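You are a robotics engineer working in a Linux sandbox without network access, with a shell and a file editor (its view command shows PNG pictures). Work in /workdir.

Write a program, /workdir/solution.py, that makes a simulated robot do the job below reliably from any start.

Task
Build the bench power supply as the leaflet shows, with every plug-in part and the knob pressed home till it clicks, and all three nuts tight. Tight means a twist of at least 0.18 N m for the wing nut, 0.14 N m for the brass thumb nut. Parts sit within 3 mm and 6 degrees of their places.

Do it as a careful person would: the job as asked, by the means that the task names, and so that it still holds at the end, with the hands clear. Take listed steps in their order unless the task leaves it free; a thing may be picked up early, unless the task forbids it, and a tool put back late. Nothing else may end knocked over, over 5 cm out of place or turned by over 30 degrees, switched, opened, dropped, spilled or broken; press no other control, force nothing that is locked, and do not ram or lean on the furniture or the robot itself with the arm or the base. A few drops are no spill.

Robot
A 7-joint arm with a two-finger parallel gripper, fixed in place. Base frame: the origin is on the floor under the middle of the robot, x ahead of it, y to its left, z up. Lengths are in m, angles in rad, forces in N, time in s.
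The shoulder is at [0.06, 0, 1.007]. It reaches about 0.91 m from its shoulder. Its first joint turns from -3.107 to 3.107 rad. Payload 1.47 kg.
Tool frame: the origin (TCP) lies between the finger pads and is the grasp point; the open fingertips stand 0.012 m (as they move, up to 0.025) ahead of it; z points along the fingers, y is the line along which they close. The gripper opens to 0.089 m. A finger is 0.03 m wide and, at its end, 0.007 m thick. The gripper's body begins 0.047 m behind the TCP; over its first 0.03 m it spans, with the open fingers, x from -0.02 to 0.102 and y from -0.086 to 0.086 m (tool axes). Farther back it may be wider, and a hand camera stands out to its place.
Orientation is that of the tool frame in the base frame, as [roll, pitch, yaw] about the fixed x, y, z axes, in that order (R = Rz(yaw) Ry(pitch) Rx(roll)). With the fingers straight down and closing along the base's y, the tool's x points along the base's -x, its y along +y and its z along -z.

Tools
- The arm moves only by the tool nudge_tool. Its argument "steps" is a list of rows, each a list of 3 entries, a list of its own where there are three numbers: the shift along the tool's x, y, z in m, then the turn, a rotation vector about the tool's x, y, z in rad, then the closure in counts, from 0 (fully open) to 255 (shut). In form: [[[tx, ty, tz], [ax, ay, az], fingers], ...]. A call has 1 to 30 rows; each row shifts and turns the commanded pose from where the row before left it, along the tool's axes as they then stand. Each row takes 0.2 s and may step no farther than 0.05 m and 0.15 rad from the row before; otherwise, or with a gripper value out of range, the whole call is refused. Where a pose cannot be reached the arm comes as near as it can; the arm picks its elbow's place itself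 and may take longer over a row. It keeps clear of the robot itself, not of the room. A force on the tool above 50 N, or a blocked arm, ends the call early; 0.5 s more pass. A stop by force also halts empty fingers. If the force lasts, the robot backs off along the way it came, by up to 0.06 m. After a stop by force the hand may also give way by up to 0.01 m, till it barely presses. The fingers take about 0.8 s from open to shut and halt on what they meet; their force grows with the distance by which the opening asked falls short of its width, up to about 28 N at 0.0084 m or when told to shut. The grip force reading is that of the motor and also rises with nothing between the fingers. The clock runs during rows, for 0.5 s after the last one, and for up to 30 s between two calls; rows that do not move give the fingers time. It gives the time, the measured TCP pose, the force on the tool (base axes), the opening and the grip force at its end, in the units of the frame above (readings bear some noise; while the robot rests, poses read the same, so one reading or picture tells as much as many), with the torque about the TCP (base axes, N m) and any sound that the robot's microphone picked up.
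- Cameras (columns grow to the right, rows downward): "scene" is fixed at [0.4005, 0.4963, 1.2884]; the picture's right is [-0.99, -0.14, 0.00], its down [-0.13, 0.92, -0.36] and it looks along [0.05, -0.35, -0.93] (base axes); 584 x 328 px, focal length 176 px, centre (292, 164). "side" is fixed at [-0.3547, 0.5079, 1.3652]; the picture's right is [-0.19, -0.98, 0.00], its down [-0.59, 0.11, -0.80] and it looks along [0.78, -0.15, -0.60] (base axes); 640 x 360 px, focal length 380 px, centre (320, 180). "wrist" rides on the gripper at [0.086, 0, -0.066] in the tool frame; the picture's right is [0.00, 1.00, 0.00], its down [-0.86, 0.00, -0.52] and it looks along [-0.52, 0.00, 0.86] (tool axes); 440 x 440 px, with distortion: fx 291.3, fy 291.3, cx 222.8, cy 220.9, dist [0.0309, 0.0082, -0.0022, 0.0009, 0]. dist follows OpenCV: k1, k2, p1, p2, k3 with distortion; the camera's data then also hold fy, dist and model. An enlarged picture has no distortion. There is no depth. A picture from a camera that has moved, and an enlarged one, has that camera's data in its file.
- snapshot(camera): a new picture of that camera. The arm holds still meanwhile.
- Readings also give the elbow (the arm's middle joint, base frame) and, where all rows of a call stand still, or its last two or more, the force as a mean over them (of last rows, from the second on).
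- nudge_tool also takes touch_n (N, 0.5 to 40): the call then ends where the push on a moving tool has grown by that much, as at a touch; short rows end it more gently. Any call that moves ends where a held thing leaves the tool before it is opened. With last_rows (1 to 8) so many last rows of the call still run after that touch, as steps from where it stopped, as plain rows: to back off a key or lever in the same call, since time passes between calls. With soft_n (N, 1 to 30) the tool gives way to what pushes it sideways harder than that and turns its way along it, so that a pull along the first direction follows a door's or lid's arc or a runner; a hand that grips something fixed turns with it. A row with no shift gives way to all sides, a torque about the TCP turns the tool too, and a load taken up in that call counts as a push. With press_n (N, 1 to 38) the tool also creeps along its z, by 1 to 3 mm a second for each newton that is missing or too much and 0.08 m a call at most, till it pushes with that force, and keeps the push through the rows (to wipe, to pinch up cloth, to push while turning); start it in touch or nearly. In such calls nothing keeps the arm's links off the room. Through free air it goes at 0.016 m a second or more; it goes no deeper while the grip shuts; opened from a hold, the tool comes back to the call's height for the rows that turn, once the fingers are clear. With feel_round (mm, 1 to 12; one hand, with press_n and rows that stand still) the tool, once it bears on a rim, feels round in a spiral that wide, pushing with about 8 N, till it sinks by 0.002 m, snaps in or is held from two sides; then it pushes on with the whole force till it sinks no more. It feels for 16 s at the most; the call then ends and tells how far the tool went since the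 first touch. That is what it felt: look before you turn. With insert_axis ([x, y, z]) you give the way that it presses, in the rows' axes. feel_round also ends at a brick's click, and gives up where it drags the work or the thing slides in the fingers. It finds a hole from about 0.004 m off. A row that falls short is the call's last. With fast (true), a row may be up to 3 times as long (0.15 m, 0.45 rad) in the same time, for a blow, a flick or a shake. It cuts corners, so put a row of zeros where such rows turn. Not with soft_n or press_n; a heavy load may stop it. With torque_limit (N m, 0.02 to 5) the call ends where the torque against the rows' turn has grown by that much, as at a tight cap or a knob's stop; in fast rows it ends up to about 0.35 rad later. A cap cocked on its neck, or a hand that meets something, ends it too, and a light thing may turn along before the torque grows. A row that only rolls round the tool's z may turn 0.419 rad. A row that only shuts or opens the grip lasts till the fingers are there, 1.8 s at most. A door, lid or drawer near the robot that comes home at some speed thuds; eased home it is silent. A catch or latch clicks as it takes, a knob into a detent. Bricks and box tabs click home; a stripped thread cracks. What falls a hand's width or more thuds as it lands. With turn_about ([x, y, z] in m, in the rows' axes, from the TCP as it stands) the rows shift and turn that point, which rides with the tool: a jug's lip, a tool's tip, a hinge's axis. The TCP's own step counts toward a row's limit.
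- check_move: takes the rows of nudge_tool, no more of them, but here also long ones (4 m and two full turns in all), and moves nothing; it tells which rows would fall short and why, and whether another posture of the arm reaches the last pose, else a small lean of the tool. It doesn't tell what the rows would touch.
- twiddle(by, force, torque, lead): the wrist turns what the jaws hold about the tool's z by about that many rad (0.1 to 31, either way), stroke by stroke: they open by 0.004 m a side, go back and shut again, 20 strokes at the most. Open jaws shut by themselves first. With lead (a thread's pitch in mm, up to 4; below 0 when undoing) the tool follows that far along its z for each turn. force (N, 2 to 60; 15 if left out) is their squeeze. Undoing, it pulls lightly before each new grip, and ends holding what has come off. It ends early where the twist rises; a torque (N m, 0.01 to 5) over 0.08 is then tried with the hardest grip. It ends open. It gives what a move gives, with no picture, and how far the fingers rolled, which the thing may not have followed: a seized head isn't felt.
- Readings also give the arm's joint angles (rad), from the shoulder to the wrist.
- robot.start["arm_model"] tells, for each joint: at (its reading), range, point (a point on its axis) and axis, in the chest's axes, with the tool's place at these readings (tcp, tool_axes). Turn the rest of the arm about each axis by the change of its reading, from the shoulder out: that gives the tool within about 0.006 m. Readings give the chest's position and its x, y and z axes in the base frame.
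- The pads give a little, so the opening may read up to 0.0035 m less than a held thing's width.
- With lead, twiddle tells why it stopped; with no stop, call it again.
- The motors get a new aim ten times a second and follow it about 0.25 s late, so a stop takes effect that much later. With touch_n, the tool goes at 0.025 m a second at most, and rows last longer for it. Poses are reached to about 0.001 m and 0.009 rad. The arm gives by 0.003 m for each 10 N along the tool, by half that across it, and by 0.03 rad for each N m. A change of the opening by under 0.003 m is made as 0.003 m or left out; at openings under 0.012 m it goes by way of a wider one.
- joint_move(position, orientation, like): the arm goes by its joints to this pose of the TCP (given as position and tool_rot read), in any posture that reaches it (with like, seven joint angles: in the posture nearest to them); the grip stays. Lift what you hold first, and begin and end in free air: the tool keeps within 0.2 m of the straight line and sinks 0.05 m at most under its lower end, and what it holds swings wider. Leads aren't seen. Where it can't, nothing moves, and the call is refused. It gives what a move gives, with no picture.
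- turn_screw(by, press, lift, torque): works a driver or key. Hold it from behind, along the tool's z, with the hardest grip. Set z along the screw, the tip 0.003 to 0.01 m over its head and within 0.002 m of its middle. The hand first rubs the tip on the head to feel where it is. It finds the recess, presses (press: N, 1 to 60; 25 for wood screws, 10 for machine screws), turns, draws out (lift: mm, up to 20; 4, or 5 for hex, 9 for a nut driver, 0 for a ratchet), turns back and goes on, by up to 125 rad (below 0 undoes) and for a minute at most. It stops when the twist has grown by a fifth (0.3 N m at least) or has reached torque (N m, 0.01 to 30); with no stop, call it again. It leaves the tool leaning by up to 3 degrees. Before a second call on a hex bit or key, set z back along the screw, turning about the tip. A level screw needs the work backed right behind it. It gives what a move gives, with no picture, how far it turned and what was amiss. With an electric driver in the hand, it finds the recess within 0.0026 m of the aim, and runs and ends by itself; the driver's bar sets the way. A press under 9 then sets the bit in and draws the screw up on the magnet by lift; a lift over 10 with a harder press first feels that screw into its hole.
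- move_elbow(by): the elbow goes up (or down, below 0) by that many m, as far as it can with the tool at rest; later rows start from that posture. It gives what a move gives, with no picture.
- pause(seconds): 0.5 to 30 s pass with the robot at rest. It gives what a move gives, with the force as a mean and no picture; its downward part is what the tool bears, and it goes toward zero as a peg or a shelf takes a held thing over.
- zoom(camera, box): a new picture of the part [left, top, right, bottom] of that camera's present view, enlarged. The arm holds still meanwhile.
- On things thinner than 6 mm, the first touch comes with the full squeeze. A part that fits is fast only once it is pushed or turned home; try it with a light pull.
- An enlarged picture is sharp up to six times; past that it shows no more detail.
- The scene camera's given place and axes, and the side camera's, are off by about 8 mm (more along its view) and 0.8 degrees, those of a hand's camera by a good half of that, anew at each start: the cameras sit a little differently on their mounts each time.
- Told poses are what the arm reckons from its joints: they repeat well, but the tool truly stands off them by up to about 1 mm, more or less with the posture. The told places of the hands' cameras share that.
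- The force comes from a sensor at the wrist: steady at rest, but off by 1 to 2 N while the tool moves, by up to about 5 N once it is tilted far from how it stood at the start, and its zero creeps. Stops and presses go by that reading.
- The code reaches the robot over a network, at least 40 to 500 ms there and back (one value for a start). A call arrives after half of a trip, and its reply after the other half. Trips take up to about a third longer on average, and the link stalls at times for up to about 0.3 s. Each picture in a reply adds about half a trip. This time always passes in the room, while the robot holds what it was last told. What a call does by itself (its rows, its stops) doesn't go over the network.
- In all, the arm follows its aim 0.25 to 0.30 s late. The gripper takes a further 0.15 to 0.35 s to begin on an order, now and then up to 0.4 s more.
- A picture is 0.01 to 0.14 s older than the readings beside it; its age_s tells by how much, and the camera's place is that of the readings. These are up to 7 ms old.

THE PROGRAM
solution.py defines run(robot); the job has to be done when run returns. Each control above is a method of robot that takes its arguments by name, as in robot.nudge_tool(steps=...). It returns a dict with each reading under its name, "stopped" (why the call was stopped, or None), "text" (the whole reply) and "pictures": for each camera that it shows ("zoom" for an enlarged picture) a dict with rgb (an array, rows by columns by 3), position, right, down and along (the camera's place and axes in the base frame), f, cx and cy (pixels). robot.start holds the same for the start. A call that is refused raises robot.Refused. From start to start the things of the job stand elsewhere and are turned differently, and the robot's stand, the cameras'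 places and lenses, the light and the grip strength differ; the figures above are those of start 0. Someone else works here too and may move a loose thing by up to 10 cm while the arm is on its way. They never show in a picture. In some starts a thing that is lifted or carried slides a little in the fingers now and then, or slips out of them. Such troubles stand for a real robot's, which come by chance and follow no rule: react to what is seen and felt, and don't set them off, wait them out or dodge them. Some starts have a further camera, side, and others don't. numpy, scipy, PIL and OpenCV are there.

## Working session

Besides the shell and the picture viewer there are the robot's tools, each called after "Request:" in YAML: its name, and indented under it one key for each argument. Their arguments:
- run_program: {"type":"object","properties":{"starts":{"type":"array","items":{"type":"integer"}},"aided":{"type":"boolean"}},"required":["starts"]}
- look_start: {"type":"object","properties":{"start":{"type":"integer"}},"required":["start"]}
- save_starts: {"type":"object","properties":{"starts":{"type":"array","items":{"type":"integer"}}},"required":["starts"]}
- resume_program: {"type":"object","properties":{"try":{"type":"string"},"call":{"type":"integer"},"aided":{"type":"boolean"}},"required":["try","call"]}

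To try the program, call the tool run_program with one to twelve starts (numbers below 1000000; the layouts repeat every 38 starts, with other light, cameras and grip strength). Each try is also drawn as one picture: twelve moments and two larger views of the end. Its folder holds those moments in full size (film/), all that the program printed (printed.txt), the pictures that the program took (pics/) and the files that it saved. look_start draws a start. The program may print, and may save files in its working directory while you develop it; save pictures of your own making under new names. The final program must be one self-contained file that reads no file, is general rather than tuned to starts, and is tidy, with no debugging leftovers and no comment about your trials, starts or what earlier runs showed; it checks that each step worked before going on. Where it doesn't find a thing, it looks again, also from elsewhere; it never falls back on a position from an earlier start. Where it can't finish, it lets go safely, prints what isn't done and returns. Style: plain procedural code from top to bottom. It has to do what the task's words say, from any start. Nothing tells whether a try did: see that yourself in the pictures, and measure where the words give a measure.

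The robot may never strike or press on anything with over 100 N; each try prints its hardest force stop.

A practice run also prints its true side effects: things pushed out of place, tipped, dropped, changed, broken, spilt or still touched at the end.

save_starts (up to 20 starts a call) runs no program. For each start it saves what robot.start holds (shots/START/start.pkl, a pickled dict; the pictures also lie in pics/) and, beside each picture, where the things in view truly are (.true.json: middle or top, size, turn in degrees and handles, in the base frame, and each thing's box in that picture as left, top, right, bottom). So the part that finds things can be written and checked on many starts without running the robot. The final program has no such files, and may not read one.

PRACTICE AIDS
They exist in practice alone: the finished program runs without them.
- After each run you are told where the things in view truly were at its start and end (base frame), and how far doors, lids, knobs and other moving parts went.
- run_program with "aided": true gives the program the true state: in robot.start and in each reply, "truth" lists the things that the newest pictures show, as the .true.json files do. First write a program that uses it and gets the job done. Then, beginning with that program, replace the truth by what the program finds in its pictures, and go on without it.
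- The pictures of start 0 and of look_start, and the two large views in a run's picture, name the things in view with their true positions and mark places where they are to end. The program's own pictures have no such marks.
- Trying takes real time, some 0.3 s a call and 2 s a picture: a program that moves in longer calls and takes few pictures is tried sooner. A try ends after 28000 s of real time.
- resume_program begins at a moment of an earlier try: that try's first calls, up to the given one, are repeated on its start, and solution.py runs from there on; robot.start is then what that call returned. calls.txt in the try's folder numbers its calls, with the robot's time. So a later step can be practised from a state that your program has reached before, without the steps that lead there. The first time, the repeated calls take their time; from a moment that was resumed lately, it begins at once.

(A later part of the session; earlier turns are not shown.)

```bash
cd /workdir; cat src/e_arm.py src/f_look.py
```

```text
# ---------------------------------------------------------------- the arm

class Setback(Exception):
    """A step did not work; the message says what was seen or felt."""


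def arm_model(start):
    model, chest = start['arm_model'], np.array(start['chest position'])
    return dict(at=np.array(model['at']), range=np.array(model['range']),
                points=(np.array(model['point']) + chest) * 1000, axes=unit(model['axis']),
                tool=told_pose(start))


def told_pose(reply):
    return frame(np.array(reply['position']) * 1000,
                 Rotation.from_euler('xyz', reply['tool_rot']).as_matrix())


def tool_pose(job):
    return inverse(job['bench']) @ told_pose(job['reply'])


def shoulder(job):
    return apply(inverse(job['bench']), job['arm']['points'][0])


def forward(job, angles):
    """The tool's pose and each joint's point and axis, in the bench frame."""
    arm, pose = job['arm'], inverse(job['bench'])
    turns = Rotation.from_rotvec(arm['axes'] * (angles - arm['at'])[:, None]).as_matrix()
    points, axes = np.zeros((7, 3)), np.zeros((7, 3))
    for i, (point, rotation) in enumerate(zip(arm['points'], turns)):
        points[i], axes[i] = apply(pose, point), pose[:3, :3] @ arm['axes'][i]
        pose = pose @ frame(point - rotation @ point, rotation)
    return pose @ arm['tool'], points, axes


def posture(job, pose, roll_limit=2.75):
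    """Joint angles for the pose with the elbow up and clear of the room, or None."""
    x, y = apply(job['bench'], pose[:3, 3] - 250 * pose[:3, 2])[:2] - job['arm']['points'][0, :2]
    angles = np.array([np.arctan2(y, x), 0.0, 0.0, 1.7, 0.0, 1.2, 0.0])
    low, high = job['arm']['range'].T + [[0.08], [-0.08]]
    low[[3, 4, 6]], high[[4, 6]] = (0.35, -2.2, -9), (2.2, 9)
    now = forward(job, angles)[0]
    relative = now[:3, :3].T @ swing(pose[:3, 2], now[:3, 2]) @ pose[:3, :3]
    angles[6] = np.arctan2(relative[1, 0], relative[0, 0])
    for _ in range(30):
        now, points, axes = forward(job, angles)
        error = np.r_[(pose - now)[:3, 3] / 300, rotation_vector(pose[:3, :3] @ now[:3, :3].T)]
        if np.linalg.norm(error) < 1e-3:
            angles[6] = (angles[6] + np.pi) % (2 * np.pi) - np.pi
            links = np.vstack([np.linspace(points[3], points[5], 6), points[6]])
            clear = (links[:, 2] - 60 > height_at(job['skyline'], links)).all()
            return angles if clear and abs(angles[6]) < roll_limit else None
        slopes = np.vstack([np.cross(axes, now[:3, 3] - points).T / 300, axes.T]) * [1, 1, 0.3, 1, 1, 1, 1]
        step = slopes.T @ np.linalg.solve(slopes @ slopes.T + 3e-4 * np.eye(6), error)
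        step[2] *= 0.3
        angles = np.clip(angles + step * min(1.0, 0.5 / np.abs(step).max()), low, high)
    return None


def counts(gap):
    return int(np.clip(round(255 * (1 - gap / OPEN)), 0, 255))


def rows_through(job, poses, stride, sweep=0.14):
    rows, last = [], job['aim']
    for pose in poses:
        shift, spin = (pose - last)[:3, 3], rotation_vector(last[:3, :3].T @ pose[:3, :3])
        count = int(max(np.linalg.norm(shift) / stride, np.linalg.norm(spin) / sweep)) + 1
        for k in range(count):
            axes = last[:3, :3] @ Rotation.from_rotvec(spin * k / count).as_matrix()
            rows.append([(axes.T @ shift / count / 1000).tolist(), (spin / count).tolist(),
                         counts(job['gap'])])
        last = pose
    return rows


def nudge(job, rows, **options):
    """Runs the rows and keeps track of the commanded pose; gives the reason for a stop, or None."""
    for first in range(0, len(rows), 30):
        start = job['aim']
        job['reply'] = job['robot'].nudge_tool(steps=rows[first:first + 30], **options)
        for shift, spin, _ in rows[first:first + 30]:
            job['aim'] = job['aim'] @ twist(np.r_[np.multiply(shift, 1000), spin])
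        if job['reply']['stopped'] or 'press_n' in options:
            way = options.get('insert_axis', unit((inverse(start) @ job['aim'])[:3, 3]))
            way = job['aim'][:3, :3] @ way
            job['aim'] = shifted(job['aim'], way * ((tool_pose(job) - job['aim'])[:3, 3] @ way))
            mend_aim(job, 1.0)
            return job['reply']['stopped']
    return None


def mend_aim(job, share):
    """Where the tool is further from the aim than the motors' steps explain, the aim is wrong."""
    error = inverse(job['aim']) @ tool_pose(job)
    shift, spin = error[:3, 3], rotation_vector(error)
    job['aim'] = job['aim'] @ twist(share * np.r_[shift * (np.linalg.norm(shift) > 0.85),
                                                  spin * (np.linalg.norm(spin) > 0.0075)])


def still(job, count=1):
    return [[[0, 0, 0], [0, 0, 0], counts(job['gap'])]] * count


def travel(job, *poses, stride=40.0):
    """Straight moves through free air, which have to arrive."""
    stopped = nudge(job, rows_through(job, poses, stride))
    if stopped:
        raise Setback(f'the move was stopped: {stopped}')
    mend_aim(job, 0.6)
    if np.linalg.norm((tool_pose(job) - poses[-1])[:3, 3]) > 12:
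        job['aim'] = tool_pose(job)
        raise Setback('the arm fell short of its aim')


def set_gap(job, gap):
    """Opens or shuts the fingers; gives the opening that they come to."""
    job['gap'] = gap
    nudge(job, still(job, 2))
    return job['reply']['finger_gap'] * 1000


def swing_to(job, pose, angles):
    """A move by the joints, high over the bench."""
    told = job['bench'] @ pose
    try:
        job['reply'] = job['robot'].joint_move(
            position=(told[:3, 3] / 1000).tolist(), like=angles.tolist(),
            orientation=Rotation.from_matrix(told[:3, :3]).as_euler('xyz').tolist())
    except job['robot'].Refused as refusal:
        raise Setback(f'no way to the pose: {refusal}') from None
    job['aim'] = tool_pose(job) if job['reply']['stopped'] else pose
    if job['reply']['stopped']:
        raise Setback(f'the move was stopped: {job["reply"]["stopped"]}')


def hand_points(job):
    gap = job['reply']['finger_gap'] * 1000
    points = [finger_points(gap, gap), BODY_POINTS]
    if job['held']:
        points.append(apply(job['in hand'], job['held']['shape']['edges'][::4, :3]))
    return np.vstack(points)


def go(job, goal, maps):
    """Up, across and down to a pose. A load is carried low, on a straight line if the arm can."""
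    angles = posture(job, goal, 2.95)
    if angles is None:
        raise Setback('the pose is out of reach')
    start, now, points = job['aim'], np.array(job['reply']['joint angles']), hand_points(job)
    count = int(max(np.linalg.norm((goal - start)[:2, 3]) / 36, np.abs(angles - now).sum() / 0.3,
                    np.abs(angles - now).max() / 0.13)) + 2
    arc = np.array([forward(job, now + (angles - now) * s)[0] for s in np.linspace(0, 1, count)])
    line = arc.copy()
    line[:, :3, 3] = np.linspace(start[:3, 3], goal[:3, 3], count)
    line[0], line[-1] = start, goal
    between = np.concatenate([[shifted(a, (b - a)[:3, 3] * s) for a, b in zip(line, line[1:])]
                              for s in (0, 0.33, 0.67, 1)])
    if job['held'] or np.abs(angles - now).max() < 0.25:
        if headroom(maps[9.0], between, points).min() < 10:
            line[:, 2, 3] = (between[:, 2, 3] + 12 - headroom(maps[9.0], between, points)).max()
        line[1:-1, 2, 3] = np.maximum(line[1:-1, 2, 3], line[[0, -1], 2, 3].min())
        if follows(job, line):
            for leg in ([line[0]], line[1:], [goal]):
                if len(leg) > 1 or abs((leg[0] - job['aim'])[2, 3]) > 1:
                    travel(job, *leg)
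            return
    lift = max(0.0, 45 - min(headroom(maps[9.0], arc, points).min(),
                             headroom(maps[9.0], between, points).min()))
    if lift > 0:
        travel(job, raised(start, lift))
    swing_to(job, raised(goal, lift), angles)
    if lift > 0:
        travel(job, goal)


def follows(job, poses):
    """Whether the arm can follow straight moves through the poses."""
    poses = poses[::-1][::len(poses) // 14 + 1][::-1]
    rows = rows_through(job, poses, 1000.0, 3.0)
    return 'would fall short' not in job['robot'].check_move(steps=rows)


# ---------------------------------------------------------------- looking

def camera_of(job, told):
    return inverse(job['bench']) @ told @ job['mount']


def make_view(job, picture, distance):
    axes = Rotation.from_matrix(np.array([picture['right'], picture['down'], picture['along']]).T)
    told = frame(np.array(picture['position']) * 1000, axes.as_matrix())
    tone = picture['rgb'].astype('f4')
    gap = job['reply']['finger_gap'] * 1000
    return dict(rgb=picture['rgb'], f=picture['f'], told=told, range=distance, camera=camera_of(job, told),
                centre=np.array([picture['cx'], picture['cy']]) - 0.5,
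                tone=cv2.GaussianBlur(tone, (0, 0), 0.7), smooth=cv2.GaussianBlur(tone, (0, 0), 1.6),
                screens=moved(finger_solids(gap), tool_pose(job)))


def look(job, target=None, radius=None):
    """An enlarged picture of the hand's camera, of all within the radius round the target."""
    lens = job['lens']
    size = lens['rgb'].shape[0]
    half, middle, distance = size / 2, np.array([size, size]) / 2, 450.0
    if target is not None:
        x, y, z = apply(inverse(tool_pose(job) @ LENS @ job['mount']), target)
        distance = float(np.linalg.norm([x, y, z]))
        half = np.clip(lens['f'] * radius * distance / z ** 2, size / 12, half)
        middle = np.clip(np.array([x, y]) * lens['f'] / z + [lens['cx'], lens['cy']], half, size - half)
    (left, top), side = (middle - half).astype(int).tolist(), int(2 * half)
    reply = job['robot'].zoom(camera='wrist', box=[left, top, left + side, top + side])
    return make_view(job, reply['pictures']['zoom'], distance)


def viewpoint(target, eye, heading, dip=8.0):
    """The tool pose that puts the camera at the eye, on the heading's side of the hand."""
    along = unit(target - eye)
    right = unit(np.cross(along, heading))
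    axes = np.array([right, np.cross(along, right), along]).T @ turn((1, 0, 0), -dip)
    return frame(eye, axes) @ inverse(LENS)


def go_to_see(job, target, distance, bearing, slant, maps, heading=None):
    """Brings the camera near the wanted line of sight; bearing 0 is from beyond the target."""
    outward = unit((target - shoulder(job)) * [1, 1, 0])
    wanted = turn(UP, bearing) @ (outward * np.sin(np.radians(slant)) + UP * np.cos(np.radians(slant)))
    side = (bearing + 180) % 360 - 180
    headings = [turn(UP, yaw) @ outward
                for yaw in (np.clip(side, -110, 110) if slant > 25 else 0, np.clip(side, -50, 50), 0)]
    for retreat in (0.0, 0.15, 0.3, 0.45, 0.6):
        eye = target + unit(wanted - outward * retreat) * distance
        for ahead in headings if heading is None else [heading, *headings]:
            pose = viewpoint(target, eye, ahead)
            if headroom(maps[9.0], pose, hand_points(job)) > 20 and posture(job, pose) is not None:
                go(job, pose, maps)
                return
    raise Setback('no place to look from')


def board_in(view):
    """The orange oblong's pose and the colour of the blue plate round it, or None."""
    red, green, blue = np.moveaxis(view['tone'] + 5, 2, 0)
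    orange = ((red > 1.3 * green) & (green > 1.35 * blue)).astype('u1')
    plate = (blue > 1.12 * red) & (blue > 0.98 * green)
    orange = cv2.morphologyEx(orange, cv2.MORPH_CLOSE, np.ones((5, 5)))
    eye, axes = view['camera'][:3, 3], view['camera'][:3, :3]
    for contour in sorted(cv2.findContours(orange, cv2.RETR_EXTERNAL, cv2.CHAIN_APPROX_NONE)[0],
                          key=cv2.contourArea, reverse=True)[:5]:
        patch = cv2.fillConvexPoly(np.zeros_like(orange), cv2.convexHull(contour), 1)
        border = cv2.dilate(patch, np.ones((21, 21))) > cv2.dilate(patch, np.ones((7, 7)))
        if patch.sum() < 2000 or plate[border].mean() < 0.35 or not within(view, contour, 2).all():
            continue
        rays = np.c_[(contour[:, 0] - view['centre']) / view['f'], np.ones(len(contour))] @ axes.T
        middle, sides, angle = cv2.minAreaRect((1000 * rays[:, :2] / -rays[:, 2:]).astype('f4'))
        if 1.45 < max(sides) / min(sides) < 1.75:
            drop = 1000 * (262 + 164) / sum(sides)
            place = eye + np.r_[np.array(middle) / 1000, -1] * drop
            return (frame(place, turn(UP, angle + 90 * (sides[1] > sides[0]))),
                    np.median(view['tone'][border & plate], 0))
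    return None


def level(pose):
    return pose[:2, 2] * 2000


def align(job, shape, pose, views, shift, yaw):
    """Fits a level shape whose pose is known to within about this shift (mm) and yaw (degrees)."""
    for view in views:
        expect(job, view, [])
    poses, scores = climb(np.array([pose] * 4), shape['middle'], lambda p: colour_scores(shape, p, views)[0],
                          shift, (0, 0, yaw), 16)
    return fit_edges(shape, poses[scores.argmax()], views, (2, 1.5, 1, 0.8), belief=level)


def move_frame(job, change, views=()):
    """Takes a pose of the bench frame as its new origin."""
    job['bench'], job['aim'] = job['bench'] @ change, inverse(change) @ job['aim']
    for view in views:
        view.update(screens=moved(view['screens'], inverse(change)), camera=camera_of(job, view['told']))
        view.pop('table', None)


def recognise_board(job, view, board, plate):
    """Makes the board the origin of the bench frame, if its sockets are where they belong."""
    sockets, before = job['sockets'], job['bench']
    job['cast'] = plate / PLATE / (plate / PLATE)[1]
    guesses = []
    for yaw in (0, 180):
        guess = before @ board @ frame(axes=turn(UP, yaw)) @ frame(-BOARD_MIDDLE)
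        move_frame(job, inverse(job['bench']) @ guess, [view])
        pose = align(job, sockets, frame(), [view], 6.0, 1.5)
        guesses.append((merit(sockets, pose, [view], [])['colour'], guess @ pose))
    share, best = max(guesses, key=lambda g: g[0])
    debug('board', [round(g[0], 2) for g in guesses])
    move_frame(job, inverse(job['bench']) @ (best if share > 0.4 else before))
    return share > 0.4


def find_bench(job):
    """Looks round from high up till the board is seen."""
    centre = shoulder(job)
    for radius, height in ((470, 260), (380, 330), (560, 220)):
        for bearing in (22, 60, -20, -65):
            outward = turn(UP, bearing) @ [1, 0, 0]
            eye = centre + outward * (radius - 60) + UP * height
            pose = viewpoint(centre + outward * radius - UP * 250, eye, outward)
            angles = posture(job, pose)
            if angles is None:
                continue
            lift = centre[2] + 80 - tool_pose(job)[2, 3]
            if lift > 0:
                travel(job, raised(tool_pose(job), lift))
            swing_to(job, pose, angles)
            seen = board_in(look(job))
            if seen and recognise_board(job, look(job, seen[0][:3, 3], 170), *seen):
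                job['skyline'] = widen(job['ground'], 45)
                return
    raise Setback('the board is nowhere to be seen')


def fit_mount(job, views):
    """Finds the camera's error on its mount and the board's pose that make the views agree.
    Each view may also be shifted a little, as the arm's own error differs with its posture."""
    sockets = job['sockets']
    poses = [align(job, sockets, frame(), [view], 6.0, 1.0) for view in views]
    stiffness = np.r_[[0.2] * 3, [60] * 3, [0.2] * 3, [60] * 3, [2.0] * 3 * len(views)]
    for reach in (20.0, 3.0, 2.0, 2.0, 1.5, 1.0, 0.8):
        matches = [match_edges(sockets, p, v, min(reach, 1.0), v['screens']) for p, v in zip(poses, views)]

        def placed(x):
            return [v['camera'] @ inverse(twist(x[6:12])) @ inverse(v['camera']) @ shifted(twist(x[:6]), s)
                    for v, s in zip(views, x[12:].reshape(-1, 3))]

        step = solve(lambda x: np.concatenate([misfit(m, p) for m, p in zip(matches, placed(x))]),
                     np.concatenate([m['strength'] * m['length'] for m in matches]), len(stiffness), reach,
                     lambda x: np.r_[x * stiffness, 20 * level(job['bench'] @ twist(x[:6]))])
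        job['mount'] = job['mount'] @ twist(step[6:12])
        move_frame(job, twist(step[:6]), views)
        poses = [frame(shift) for shift in step[12:].reshape(-1, 3)]
    support = [np.divide(*edge_support(sockets, pose, [view])) for pose, view in zip(poses, views)]
    debug('calibrate', np.round(support, 2), np.round(job['mount'][:3, 3], 2), np.round(np.degrees(rotation_vector(job['mount'])), 2), np.round(job['bench'][:3, 3], 2), np.round(np.degrees(rotation_vector(job['bench'])), 2), np.round(np.linalg.norm(step[12:].reshape(-1, 3), axis=1), 2))
    return np.median(support) > 0.6 and np.median(np.abs(step[12:])) < 1.0


def calibrate(job):
    """Looks at the board from all sides, to learn how the camera sits on its mount."""
    maps = height_maps(job)
    for distance in (290, 320, 260):
        views = []
        for bearing, slant in ((0, 0), (100, 42), (60, 30), (180, 15), (-60, 30), (-100, 42)):
            go_to_see(job, BOARD_MIDDLE, distance, bearing, slant, maps)
            views.append(look(job, BOARD_MIDDLE, 125))
        if fit_mount(job, views):
            return
    raise Setback('the views of the board do not agree')


def fit_plate(job, views):
    """Makes the plate the origin of the bench frame; the board has some play on it."""
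    plate = align(job, job['holders'], frame(), views, 1.5, 1.0)
    debug('plate', np.round(plate[:3, 3], 2), np.round(np.degrees(rotation_vector(plate)), 2), round(np.divide(*edge_support(job['holders'], plate, views)), 2))
    move_frame(job, plate, views)
    job['board'] = inverse(plate)
    job['floor'] = floor_of(job)


ZONES = {'left': (-285, 100, 0), 'middle': (10, 100, 0), 'right': (325, 100, 0)}
DESK = ((-445, -85), (520, 290))

# The order in which parts are sought, the plainest first, and the stretch of x to try first.
SEARCH = {
    'meter panel': (-110, 110),
    **dict.fromkeys(['transformer', 'rubber pad', 'clamp disc', 'rectifier', 'yellow fuse', 'red fuse',
                     'knob', 'wing nut'], (-445, -100)),
    **dict.fromkeys(['regulator card', 'capacitor', 'purple relay', 'orange relay', 'white relay',
                     'terminal block', 'thumb nut', 'spacer'], (100, 520)),
}


def survey_views(job, zone):
    """Pictures of a third of the desk, in four tiles from each of two sides."""
    middle, maps, views = np.array(ZONES[zone], float), height_maps(job), []
    for bearing in (-90, 90):
        go_to_see(job, middle, 420, bearing, 17, maps, heading=(0, 1, 0))
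        views += [look(job, middle + (x, y, 0), 108) for x in (-92, 92) for y in (-92, 92)]
    return views


def convincing(found):
    return found is not None and found['edges'] > 0.42 and found['colour'] > 0


def survey(job):
    """Finds the plate and the parts."""
    views = {zone: survey_views(job, zone) for zone in ZONES}
    fit_plate(job, sum(views.values(), []))
    for part in sorted(job['parts'], key=lambda p: list(SEARCH).index(p['name'])):
        left, right = SEARCH[part['name']]
        shown = [v for zone in ZONES if left < ZONES[zone][0] < right for v in views[zone]]
        found = find_part(job, part, shown, (left, DESK[0][1]), (right, DESK[1][1]))
        debug_found('survey', job, part, found, shown)
        if convincing(found):
            part['pose'] = found['pose']
            set_on_floor(job, part)


def set_on_floor(job, part):
    """Puts a part that seems to float or sink a little on what is under it; gives by how much."""
    in_holder = part['pose'][2, 2] > 0.95 and inside(HOLDERS, apply(part['pose'], [(0, 0, -4)])).any()
    error = float(headroom(job['floor'][0], part['pose'], part['shape']['body' if in_holder else 'hull']))
    error = error if abs(error) < 3.5 else 0.0
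    part['pose'] = raised(part['pose'], -error)
    return error


def new_job(robot):
    ground = draw_heights(np.full(MAP_SIZE, DESK_TOP, 'f4'), GROUND + FURNITURE)
    return dict(robot=robot, reply=robot.start, arm=arm_model(robot.start), gap=OPEN,
                bench=frame(), board=frame(), mount=frame(), aim=told_pose(robot.start),
                lens=robot.start['pictures']['wrist'],
                parts=make_parts(), held=None, cast=np.ones(3), sockets=make_shape(SOCKETS, 2.5, 3000),
                holders=make_shape(HOLDERS, 2.0, 1500), ground=ground, skyline=np.full(MAP_SIZE, -1e4, 'f4'))
```

```bash
cd /workdir; cat src/g_plan.py src/h_hand.py src/y_debug.py src/z_exp.py src/z_arm.py
```

```text
# ---------------------------------------------------------------- choosing a move
# A move is one grasp that takes a part from where it is to a goal; risks add up, 0.1 is small.

STRAIGHT, SLIGHT, STEEP = (0,), (-28, -14, 14, 28), (-60, -52, -45, -37, -30, 30, 37, 45, 52, 60)
SLACKS = np.array([3.5, 1.8])
HOVER = 95.0


def spun(shape, pose):
    """The poses, turned about the part's axis, that are as good as this one."""
    step = 15 if shape['spins'] else 360 // shape['symmetry']
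    return [pose @ frame(axes=turn(UP, angle)) for angle in range(0, 360, step)]


def rest_of(part):
    """The axis of the part that points up, and the like poses of the part that have it so."""
    shape, pose = part['shape'], part['pose']
    flip = frame(shape['middle'], turn((0, 1, 0), 180)) @ frame(-shape['middle'])
    if shape['reversible'] and pose[2, 2] < 0:
        pose = pose @ flip
    if shape['spins'] and abs(pose[2, 2]) < 0.7:
        pose = pose @ frame(axes=turn(UP, -np.degrees(np.arctan2(pose[2, 0], pose[2, 1]))))
    side = np.abs(pose[2, :3]).argmax()
    up = np.eye(3)[side] * np.sign(pose[2, side])
    if side == 2:
        return up, spun(shape, pose) if shape['symmetry'] == 0 else [pose]
    return up, [pose, pose @ flip] if shape['reversible'] else [pose]


def grasps(shape, up, leans):
    """For each orientation of the hand: the width, tool poses in the part's frame, their risks."""
    for number, (axis, width, low, high, breadth, *at) in enumerate(shape['grips']):
        closing = np.eye(3)['xyz'.index(axis)]
        centre = np.r_[at or (0, 0), (low + high) / 2]
        extent = np.array([breadth, breadth, (high - low) / 2]) * (1 - closing)
        face = lattice(*[np.linspace(-e, e, 25)[1::2] if e else [0] for e in extent])
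        size = 2 * np.linalg.norm(extent)
        for lean in leans if abs(closing @ up) < 0.5 else ():
            ahead = turn(closing, lean) @ -up
            for side in (closing,) if abs(up[2]) and not shape['symmetry'] else (closing, -closing):
                axes = np.array([np.cross(side, ahead), side, ahead]).T
                local, reach = face @ axes, np.abs(ahead) @ extent
                tips = lattice(np.arange(-18, 19, 3), [0], np.arange(-reach, reach + 4, 1 + reach / 20))
                inset = np.minimum(14.5 - np.abs(local[:, 0] - tips[:, :1]), tips[:, 2:] - 1 - local[:, 2])
                hold = size * np.clip(inset / 1.5, 0, 1).mean(1) ** (1 / np.count_nonzero(extent))
                slipping = np.exp(-hold / min(4.5, size / 4))
                risks = slipping + 0.01 * number ** 3 + (2e-4 if lean in STEEP else 1e-3) * tips[:, 0] ** 2
                places = tips - UP * tip_depth(width)
                behind = ((shape['corners'] - centre) @ ahead).min() - places[:, 2]
                good = (risks < 0.4) & (behind > -42) & (np.abs(slipping - np.roll(slipping, 1)) > 5e-4)
                if good.any():
                    yield width, np.array([frame(centre + axes @ p, axes) for p in places[good]]), risks[good]


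def crowding(maps, poses, width, slack):
    """The risk, at each tool pose, that the hand meets something."""
    fingers, shape, poses = finger_points(width, width + 2 * slack), poses.shape[:-2], poses.reshape(-1, 4, 4)
    room = headroom(maps[MARGINS[0]], poses, fingers[fingers[:, 2] > fingers[:, 2].max() - 0.1][::3])
    for heights, points in ((maps[9.0], BODY_POINTS), (maps[MARGINS[0]], fingers)):
        room[room > 0] = headroom(heights, poses[room > 0], points)
    free = room > 0
    if free.any():
        room[free] = np.max([np.minimum(m, 2 * headroom(maps[m], poses[free], fingers)) for m in MARGINS], 0)
    return np.where(room > 0.5, np.exp(-np.abs(room) / 0.8) + 0.035 * (SLACKS[0] - slack), np.inf).reshape(shape)


def reachable(job, tool, known):
    """Whether the arm reaches the pose and a place above it; known keeps the answers."""
    key = (*np.round(tool[:3, :3].ravel() * 20), *np.round(tool[:3, 3] / 25))
    if key not in known:
        known[key] = all(posture(job, raised(tool, h)) is not None for h in (0, HOVER))
    return known[key]


def moves_to(job, part, maps, goals, leans):
    """The moves to any of the goals (pose, risk, drop and purpose of each), the least risky first."""
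    shape, (up, starts) = part['shape'], rest_of(part)
    ends = np.array([raised(goal['pose'], goal['drop']) for goal in goals])
    normal = starts[0][:3, :3] @ up
    way_in = [frame(normal * h) for h in ((0, 7, 15, 25) if normal[2] < 0.995 else (0,))]
    hand, options = tool_pose(job)[:3, :3], []
    for width, tools, risks in grasps(shape, up, leans):
        usable = np.flatnonzero(ends[:, 2, :3] @ tools[0][:3, 2] < -0.47)
        if len(usable) == 0:
            continue
        taking = np.array(starts)[:, None] @ tools
        first = np.array([np.max([crowding(maps, way @ taking, width, slack) for way in way_in], 0)
                          for slack in SLACKS])
        open_to = np.flatnonzero(np.isfinite(first).any((0, 1)))
        if len(open_to):
            leaving = ends[usable, None] @ tools[open_to]
            last = np.array([crowding(maps, leaving, width, slack) for slack in SLACKS])
            total = (first.min(0)[:, None, open_to] + last.min(0) + risks[open_to])
            for i, j in np.argwhere(np.isfinite(total).any(2)):
                k, goal = total[i, j].argmin(), goals[usable[j]]
                tool = taking[i, open_to[k]]
                turning = sum(3 - np.trace(tool[:3, :3].T @ other) for other in (hand, hand, leaving[j, k, :3, :3]))
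                options.append(dict(
                    goal, part=part, width=width, normal=normal, tool=tool, end=leaving[j, k],
                    pose=goal['pose'] @ inverse(starts[i]) @ part['pose'],
                    risk=total[i, j, k] + goal['risk'] + 0.002 * turning + 0.06 * (leans == SLIGHT),
                    gaps=width + 2 * SLACKS[[first[:, i, open_to[k]].argmin(), last[:, j, k].argmin()]]))
    known = {}
    return (move for move in sorted(options, key=lambda m: m['risk'])
            if reachable(job, move['tool'], known) and reachable(job, move['end'], known))


def free_spots(job, part, maps, count=4):
    """Places on the bare plate, clear of other things and handy for the arm, with their room."""
    heights = maps[MARGINS[0]]
    room = np.minimum(cv2.distanceTransform((heights < 0.5).astype('u1'), cv2.DIST_L2, 5),
                      2 * cv2.distanceTransform((heights > -0.5).astype('u1'), cv2.DIST_L2, 5))
    places = lattice(np.arange(-390, 390, 6), np.arange(-40, 260, 6), [0])
    room = height_at(room, places)
    reach = np.linalg.norm((places - shoulder(job))[:, :2], axis=1)
    worth = (np.minimum(room, 55) - 0.03 * np.linalg.norm(places - middle_of(part), axis=1)
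             - 0.2 * np.maximum(np.abs(reach - 500) - 130, 0))
    spots = []
    for _ in range(count):
        best = worth.argmax()
        spots.append((places[best], room[best]))
        worth[np.linalg.norm(places - places[best], axis=1) < 70] = -np.inf
    return spots


def resting_goals(job, part, maps, rests, purpose, risk):
    """Goals on the bare plate, with the part turned by one of the rests."""
    shape, goals = part['shape'], []
    for rest in rests:
        points = (shape['corners'] - shape['middle']) @ rest.T
        radius, height = np.linalg.norm(points[:, :2], axis=1).max(), np.ptp(points[:, 2])
        drops = (0.0, 3.0) if height < 0.9 * 2 * radius else (0.0,)
        for place, room in free_spots(job, part, maps):
            outward = np.degrees(np.arctan2(*(place - shoulder(job))[1::-1]))
            goals += [dict(pose=frame(place - UP * points[:, 2].min(), turn(UP, outward + yaw) @ rest)
                           @ frame(-shape['middle']), drop=drop, purpose=purpose, name=(*place, yaw),
                           risk=risk + 0.01 * drop + np.exp((radius + 4 - room) / 5))
                      for yaw in range(0, 360, 45) for drop in drops if room > radius + 4]
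    return goals


def onward_goals(job, part, maps):
    """Goals that bring the part nearer to being mounted, each lot with the hand's leans for it."""
    shape, up = part['shape'], rest_of(part)[0]
    drops, lift = ((0.0,), part['entry']) if part['fixing'] == 'screw' else ((0.0, 2.0, 4.0), 0)
    seats = [dict(pose=raised(pose, lift), drop=drop, purpose='mount', risk=0.012 * drop + 0.1 * (up[2] < 0.5))
             for pose in spun(shape, job['board'] @ part['seat']) for drop in drops]
    if up[2] > 0.5:
        return [(seats, STRAIGHT), (seats, SLIGHT)]
    if up[2] < -0.5:
        return [(resting_goals(job, part, maps, resting_turns(shape)[2:4], 'turn', 0.0), STEEP)]
    holders = [dict(pose=pose, drop=drop, purpose='hold', risk=0.12 + 0.012 * drop)
               for x, y in shape['holders'] for pose in spun(shape, frame((x, y, 8))) for drop in (0.0, 2.0)
               if headroom(maps[3.0], pose, shape['body']) > -0.5]
    if shape['holders']:
        return [(seats + holders, STEEP)]
    stands = resting_goals(job, part, maps, [np.eye(3)], 'turn', 0.0)
    return [(stands, STEEP), (seats if part['fixing'] == 'screw' else [], STEEP)]


def least_risky(job, part, maps, lots):
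    best = dict(risk=np.inf)
    for goals, leans in lots:
        if goals and best['risk'] > 0.17:
            best = min(best, next(moves_to(job, part, maps, goals, leans), best), key=lambda m: m['risk'])
    return best


def onward_move(job, part, maps):
    return least_risky(job, part, maps, onward_goals(job, part, maps))


def shifting_move(job, part, maps, tried=()):
    """The best move that puts the part on a free spot with the same side up."""
    goals = resting_goals(job, part, maps, [swing(rest_of(part)[0] + 1e-9, UP)], 'shift', 0.1)
    goals = [goal for goal in goals if goal['name'] not in tried]
    return least_risky(job, part, maps, [(goals, STRAIGHT), (goals, SLIGHT)])


def choose_move(job, part):
    """The next move for a part: onward, else to a better spot, else one that clears its way."""
    maps = height_maps(job, part)
    best, tried = onward_move(job, part, maps), []
    while best['risk'] > 0.35 and len(tried) < 6:
        move = shifting_move(job, part, maps, tried)
        if move['risk'] >= best['risk']:
            break
        tried.append(move['name'])
        after = onward_move(job, dict(part, pose=move['pose']), maps)['risk']
        best = min(best, dict(move, risk=move['risk'] + max(after - 0.15, 0)), key=lambda m: m['risk'])
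    neighbours = sorted((p for p in others(job, part) if p['pose'] is not None and not p['placed']),
                        key=lambda p: np.linalg.norm(middle_of(p) - middle_of(part)) - p['shape']['radius'])
    for other in neighbours[:3]:
        move = shifting_move(job, other, height_maps(job, other)) if best['risk'] > 0.5 else best
        if move['risk'] < best['risk']:
            trial = dict(job, parts=[dict(p, pose=move['pose']) if p is other else p for p in job['parts']])
            maps = height_maps(trial, part)
            after = min(onward_move(trial, part, maps)['risk'], shifting_move(trial, part, maps)['risk'] + 0.1)
            best = min(best, dict(move, risk=move['risk'] + after), key=lambda m: m['risk'])
    if not np.isfinite(best['risk']):
        raise Setback('there is no room to take hold of it')
    return best


# ---------------------------------------------------------------- taking and placing

def creep(job, pose, back, heights, touch=4.0):
    """Closes in on a pose by stages, from the side of back, until the tool touches something.
    Gives how far short of the pose the tool stands, and whether it touched."""
    for height in heights:
        goal = shifted(pose, back * height)
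        stride = np.clip(np.linalg.norm((goal - tool_pose(job))[:3, 3]) / 5, 1.0, 4.0)
        stopped = nudge(job, rows_through(job, [goal], stride), touch_n=touch)
        debug('  creep', height, np.round((tool_pose(job) - goal)[:3, 3], 2), np.round(np.degrees(rotation_vector(tool_pose(job)[:3, :3] @ goal[:3, :3].T)), 2), job['reply']['ft_force'], stopped)
        if stopped:
            break
        mend_aim(job, 0.6)
    return float((tool_pose(job) - pose)[:3, 3] @ back), bool(stopped)


def look_closely(job, move):
    """Finds the part anew on the way down to it; gives the arm's error in height there."""
    part = move['part']
    middle, radius = middle_of(part), part['shape']['radius']
    job['gap'] = move['gaps'][0]
    above = shifted(move['tool'], 25 * move['normal'])
    go(job, raised(above, HOVER - 25), height_maps(job))
    views = [look(job, middle, radius + 40)]
    travel(job, raised(above, 22))
    views.append(look(job, middle, radius + 12))
    found = find_part(job, part, views, middle[:2] - 35, middle[:2] + 35)
    debug_found('close', job, part, found, views)
    if not convincing(found):
        part['pose'] = None
        raise Setback('it is not where it was seen')
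    part['pose'] = found['pose']
    return set_on_floor(job, part)


def approach(job, part):
    """Brings the hand over the part, or over one in its way; gives the move and the arm's error."""
    move = choose_move(job, part)
    for _ in range(3):
        debug_move(move)
        error, planned = look_closely(job, move), move
        move = choose_move(job, part)
        change = inverse(planned['tool']) @ move['tool']
        if move['part'] is planned['part'] and np.linalg.norm(change[:3, 3]) < 25 and np.trace(change[:3, :3]) > 2.8:
            debug_move(move)
            return move, error
    return move, look_closely(job, move)


def take(job, move, error):
    """Grips the part and lifts it clear."""
    part, normal, width = move['part'], move['normal'], move['width']
    tool, pose = raised(move['tool'], error), raised(part['pose'], error)
    top = (apply(pose, part['shape']['corners']) @ normal).max()
    depth = top - (apply(tool, finger_points(width, move['gaps'][0])) @ normal).min()
    job['gap'] = move['gaps'][0]
    travel(job, shifted(tool, normal * (depth + 12)))
    short, touched = creep(job, tool, normal, (depth + 4, 3, 0))
    if short > 3:
        raise Setback(f'a finger met something {short:.0f} mm short of the grasp')
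    if touched:
        travel(job, shifted(job['aim'], normal))
    gap = set_gap(job, width - part['shape']['squeeze'])
    debug('  grip', width, gap, job['reply']['grip_force'], job['reply']['ft_force'], 'err', round(error, 2))
    if not width - 4.5 < gap < width + 2.5:
        set_gap(job, move['gaps'][0])
        raise Setback(f'the fingers closed to {gap:.0f} mm instead of {width:.0f} mm')
    job['held'], job['in hand'] = part, inverse(tool_pose(job)) @ pose
    job['in hand'][1, 3] = (inverse(tool) @ pose)[1, 3]
    travel(job, shifted(job['aim'], normal * 14), stride=5.0)


def check_hold(job):
    """Measures how the held part sits between the pads."""
    part, tool, before = job['held'], tool_pose(job), job['in hand']
    shape, middle = part['shape'], apply(before, part['shape']['middle'])
    view = look(job, apply(tool, middle), shape['radius'] + 8)
    expect(job, view, fixtures(job) + solids_of(others(job)) + FURNITURE)

    def between_pads(start):
        def belief(pose):
            slide = inverse(tool) @ pose @ inverse(start)
            return np.r_[(apply(slide, middle) - middle) * (1, 3, 1), rotation_vector(slide) * (200, 20, 200)]
        return fit_edges(shape, tool @ start, [view], (1.5, 1.0, 0.7, 0.5, 0.4), belief=belief)

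    slid, scores = climb(np.array([before] * 4), shape['middle'], lambda p: colour_scores(shape, tool @ p, [view])[0],
                         (4, 0, 4), (0, 12, 0))
    kept, other = (merit(shape, between_pads(start), [view], []) for start in (before, slid[scores.argmax()]))
    found = other if other['total'] > 1.15 * kept['total'] else kept
    job['in hand'] = inverse(tool) @ found['pose']
    debug_found('held' + ('*' if found is other else ''), job, part, found, [view], tool @ before, tool)
    return found


def local_error(job, shape, pose):
    """How a fixed shape is seen to lie from here, against where it is thought to be."""
    view, middle = look(job), tool_pose(job)[:3, 3]
    screens = solids_of(others(job))
    if job['held']:
        screens += moved(job['held']['shape']['solids'], tool_pose(job) @ job['in hand'])

    def belief(other):
        error = other @ inverse(pose)
        return np.r_[(apply(error, middle) - middle) * 0.5, rotation_vector(error) * (1000, 1000, 100)]

    found = fit_edges(shape, pose, [view], (3.0, 2.0, 1.4, 1.0, 0.7), screens, belief)
    error = found @ inverse(pose)
    debug('  local', np.round(apply(error, middle) - middle, 2), np.round(np.degrees(rotation_vector(error)), 2), np.round(edge_support(shape, found, [view], screens)))
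    debug_shot('local', view, shape, found, screens)
    return error


def release(job, gap):
    """Opens the fingers and lifts them clear of the part."""
    part = job['held']
    part['pose'], job['held'] = tool_pose(job) @ job['in hand'], None
    set_gap(job, gap)
    top = apply(part['pose'], part['shape']['corners'])[:, 2].max()
    rise = top + 8 - apply(tool_pose(job), finger_points(gap, gap))[:, 2].min()
    travel(job, raised(job['aim'], max(rise, 8)), stride=8.0)


def set_down(job, move):
    """Stands or lays the held part on the plate."""
    go(job, raised(move['end'], 16), height_maps(job))
    check_hold(job)
    end = raised(move['pose'], move['drop']) @ inverse(job['in hand'])
    short, touched = creep(job, end, UP, (5, -3))
    debug('  down', round(short, 2), touched)
    if short > 4:
        raise Setback(f'it met something {short:.0f} mm above the plate')
    release(job, move['gaps'][1])
    set_on_floor(job, move['part'])


def press(job, force, rows=6, **options):
    """Pushes straight down; gives whether a click was heard."""
    nudge(job, still(job, rows), press_n=force, insert_axis=(-tool_pose(job)[2, :3]).tolist(), **options)
    debug('  press', force, options, job['reply']['text'])
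    return 'click' in job['reply']['text']


def insert(job, move):
    """Lowers the held part onto its stud or into its socket or holder."""
    part, holding = move['part'], move['purpose'] == 'hold'
    entry = 6.0 if holding else 0.0 if part['fixing'] == 'screw' else part['entry']
    pins = 0.0 if holding else -part['shape']['corners'][:, 2].min()
    go(job, raised(move['end'], entry + pins + 10 - move['drop']), height_maps(job))
    check_hold(job)
    error = local_error(job, job['holders'], frame()) if holding else local_error(job, job['sockets'], job['board'])
    end = error @ move['pose'] @ inverse(job['in hand'])
    short, touched = creep(job, end, UP, (entry + pins + 5, entry + 2, move['drop'] or -1.5))
    debug('  in', round(short, 2), touched, np.round((inverse(error) @ tool_pose(job) @ job['in hand'])[:3, 3], 2))
    return short, touched, end, error


import pickle, time, zlib, base64
LOGF, SHOTS, CALLS = [], [], [0]
np.set_printoptions(suppress=True, precision=2, linewidth=200)
def debug(*a):
    if not LOGF: LOGF.append(open('log.txt', 'w'))
    print('%4d' % CALLS[0], *a, file=LOGF[0], flush=True)
def slim(v):
    return {k: x for k, x in v.items() if k in ('rgb', 'f', 'told', 'camera', 'centre', 'screens', 'range')}
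class Counted:
    def __init__(self, robot): self.r = robot; self.start = robot.start; self.Refused = robot.Refused
    def __getattr__(self, name):
        def call(**k):
            CALLS[0] += 1
            r = getattr(self.r, name)(**k)
            with open('calls_full.txt', 'a') as f: print(CALLS[0], name, {a: (b if a != 'steps' else len(b)) for a, b in k.items()}, '\n   ', ' | '.join(r['text'].split('\n')), file=f)
            return r
        return call
def debug_lean(t):
    return '%d%s' % (degrees_between(t[:3, 2], -UP), 'h' if t[2, 0] > 0.05 else 'l' if t[2, 0] < -0.05 else '')
def debug_move(m):
    debug(' move', m['part']['name'], m['purpose'], '%.2f' % m['risk'], debug_lean(m['tool']), debug_lean(m['end']), 'w', m['width'], 'drop', m['drop'], m['gaps'], 'tcp in part', apply(inverse(m['part']['pose']), m['tool'][:3, 3]), 'to', m['pose'][:3, 3])
def debug_shot(tag, view, shape, pose, screens=(), whole=True):
    size = 220
    c, d = project(view, apply(pose, shape['middle'])); h = shape['radius'] * 1.3 * view['f'] / d
    if whole: c, h = np.array([220, 220]), 220
    k = size / 2 / h; M = np.array([[k, 0, size / 2 - k * c[0]], [0, k, size / 2 - k * c[1]]])
    im = cv2.warpAffine(np.ascontiguousarray(view['rgb'][..., ::-1]), M, (size, size), flags=cv2.INTER_CUBIC)
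    pts = outline(shape, pose, view, [*screens, *view['screens']])[1]
    for p in project(view, apply(pose, pts))[0] * k + M[:, 2]:
        cv2.circle(im, tuple(np.round(p).astype(int).tolist()), 0, (255, 0, 255) if shape.get('colour') not in ('purple', 'red', 'rubber') else (0, 255, 0), -1)
    t = '%d %s' % (CALLS[0], tag); cv2.putText(im, t, (2, 11), 0, 0.4, (0, 0, 0), 2); cv2.putText(im, t, (2, 11), 0, 0.4, (0, 255, 255), 1)
    SHOTS.append(1); cv2.imwrite('s%03d_%s.jpg' % (len(SHOTS), tag.split()[0].strip('*')), im, [1, 92])
def debug_found(tag, job, part, found, views, before=None, axes=None):
    if found is None: return debug(' ', tag, part['name'], 'NONE')
    pose = found['pose']; before = part['pose'] if before is None else before; m = apply(pose, part['shape']['middle'])
    A = np.eye(3) if axes is None else axes[:3, :3]
    change = '' if before is None else ((m - apply(before, part['shape']['middle'])) @ A, np.degrees(rotation_vector(pose[:3, :3] @ before[:3, :3].T)) @ A)
    debug(' ', tag, part['name'], 'c%.2f e%.2f' % (found['colour'], found['edges']), '' if found['flat'] else 'LEAN', m, 'up', pose[2, :3], *change)
    vs = sorted(seeing(views, m), key=lambda v: -v['f'] / v['range'] if tag != 'survey' else np.abs(project(v, m)[0] - 220).max())
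    if vs: debug_shot('%s %.2f %.2f' % (tag, found['colour'], found['edges']), vs[0], part['shape'], pose, whole=False)
    if tag != 'survey': pickle.dump(dict(views=[slim(v) for v in views], state=debug_state(job), index=[p is part for p in job['parts']].index(True), found=found, before=before, tool=tool_pose(job)), open('v%04d_%s.pkl' % (CALLS[0], tag.strip('*')), 'wb'))
def debug_state(job):
    s = {k: v for k, v in job.items() if k not in ('robot', 'parts', 'held', 'sockets', 'holders', 'ground', 'skyline', 'floor', 'lens', 'reply')}
    s['lens'] = dict({k: v for k, v in job['lens'].items() if k in ('f', 'cx', 'cy')}, rgb=np.zeros((440, 1), 'u1'))
    s['reply'] = {k: v for k, v in job['reply'].items() if k != 'pictures'}
    s['parts'] = [{k: p[k] for k in p if k not in ('shape', 'seat', 'entry', 'fixing')} for p in job['parts']]
    s['held'] = next((i for i, p in enumerate(job['parts']) if p is job['held']), None)
    return s
def debug_save(job, tag=''):
    debug('CHECKPOINT', tag, 'clock %.0f cpu %.0f' % (job['reply']['clock'], time.process_time())); pickle.dump(debug_state(job), open('c%04d.pkl' % CALLS[0], 'wb'))
def debug_load(robot, s):
    if isinstance(s, str): s = pickle.loads(zlib.decompress(base64.b64decode(s)))
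    ground = draw_heights(np.full(MAP_SIZE, DESK_TOP, 'f4'), GROUND + FURNITURE)
    job = dict(s, robot=robot, parts=make_parts(), sockets=make_shape(SOCKETS, 2.5, 3000), holders=make_shape(HOLDERS, 2.0, 1500), ground=ground, skyline=widen(ground, 45))
    for p, q in zip(job['parts'], s['parts']): p.update(q)
    job['held'] = None if s['held'] is None else job['parts'][s['held']]; job['floor'] = floor_of(job); job.setdefault('aim', tool_pose(job))
    return job
STATE = None
def run(robot):
    robot = Counted(robot)
    job = debug_load(robot, STATE)
    part = job['parts'][3]
    for lean, side, z0, sq in ((52, 1, 14, 5), (52, 1, 16, 89), (52, 1, 12.5, 5), (30, 1, 15, 5), (45, 1, 14.5, 89)):
        def mk():
            up, starts = rest_of(part); P = starts[0]
            ahead = -up * np.cos(np.radians(lean)) - UP * np.sin(np.radians(lean))
            for s in (1, -1):
                c = np.array([s, 0, 0.]); axes = np.array([np.cross(c, ahead), c, ahead]).T
                if axes[1, 0] * side > 0: break
            corner = np.array([-15.5 * side, 0, tip_depth(32)])
            return dict(part=part, tool=P @ frame(np.array([0, -6.8, z0]) - axes @ corner, axes), normal=UP, gaps=(39, 39), width=31.2)
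        if abs(part['pose'][2, 2]) > 0.5: break
        move = mk(); error = look_closely(job, move); move = mk()
        tool = raised(move['tool'], error)
        travel(job, raised(tool, 18))
        short, touched = creep(job, tool, UP, (4, -4), 3.0)
        debug('TRY', lean, z0, sq, 'short', round(short, 2), touched, job['reply']['ft_force'])
        v = look(job, middle_of(part), 24); debug_shot('open', v, part['shape'], raised(part['pose'], error))
        gap = set_gap(job, 31.2 - sq); debug('gap', gap, job['reply']['grip_force'], job['reply']['ft_force'])
        v = look(job, middle_of(part), 24); debug_shot('shut', v, part['shape'], raised(part['pose'], error))
        low = job['aim']
        if gap > 27:
            job['held'], job['in hand'] = part, inverse(tool_pose(job)) @ raised(part['pose'], error)
            travel(job, raised(low, 20), stride=5); check_hold(job); debug('gap', set_gap(job, job['gap']))
            travel(job, raised(low, 1), stride=3); job['held'] = None
        set_gap(job, 39); travel(job, raised(low, 30))
def run(robot):
    robot = Counted(robot); job = debug_load(robot, STATE)
    P0 = tool_pose(job); cmd = np.zeros(6); out = []
    T = np.array([-97, 209, 50.])
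    def mv(d, n=1, rest=0, tag='', pic=False, **o):
        nonlocal cmd
        d = np.array(d, float); cmd = cmd + d
        nudge(job, [[(d[:3] / n / 1000).tolist(), np.radians(d[3:] / n).tolist(), counts(job['gap'])]] * n + still(job, rest), **o)
        rel = inverse(P0) @ tool_pose(job); v = None
        if pic:
            v = make_view(job, robot.zoom(camera='wrist', box=[150, 200, 300, 350])['pictures']['zoom'], 100); v = slim(v)
        out.append((tag, cmd.copy(), np.r_[rel[:3, 3], np.degrees(rotation_vector(rel))], told_pose(job['reply']), v))
    E = np.eye(6)
    mv(E[0] * 0, tag='x', pic=True)
    for k in range(10): mv(E[0] * 0.3, tag='x', pic=True)
    for k in range(40): mv(E[0] * 0.2, tag='X')
    for k in range(40): mv(E[0] * -0.2, tag='X')
    for k in range(30): mv(E[2] * -0.2, tag='Z')
    for ax in (3, 5):
        for s in [1] * 15 + [-1] * 15: mv(E[ax] * 0.1 * s, tag='r%d' % ax)
    pickle.dump(out, open('arm.pkl', 'wb'))
```

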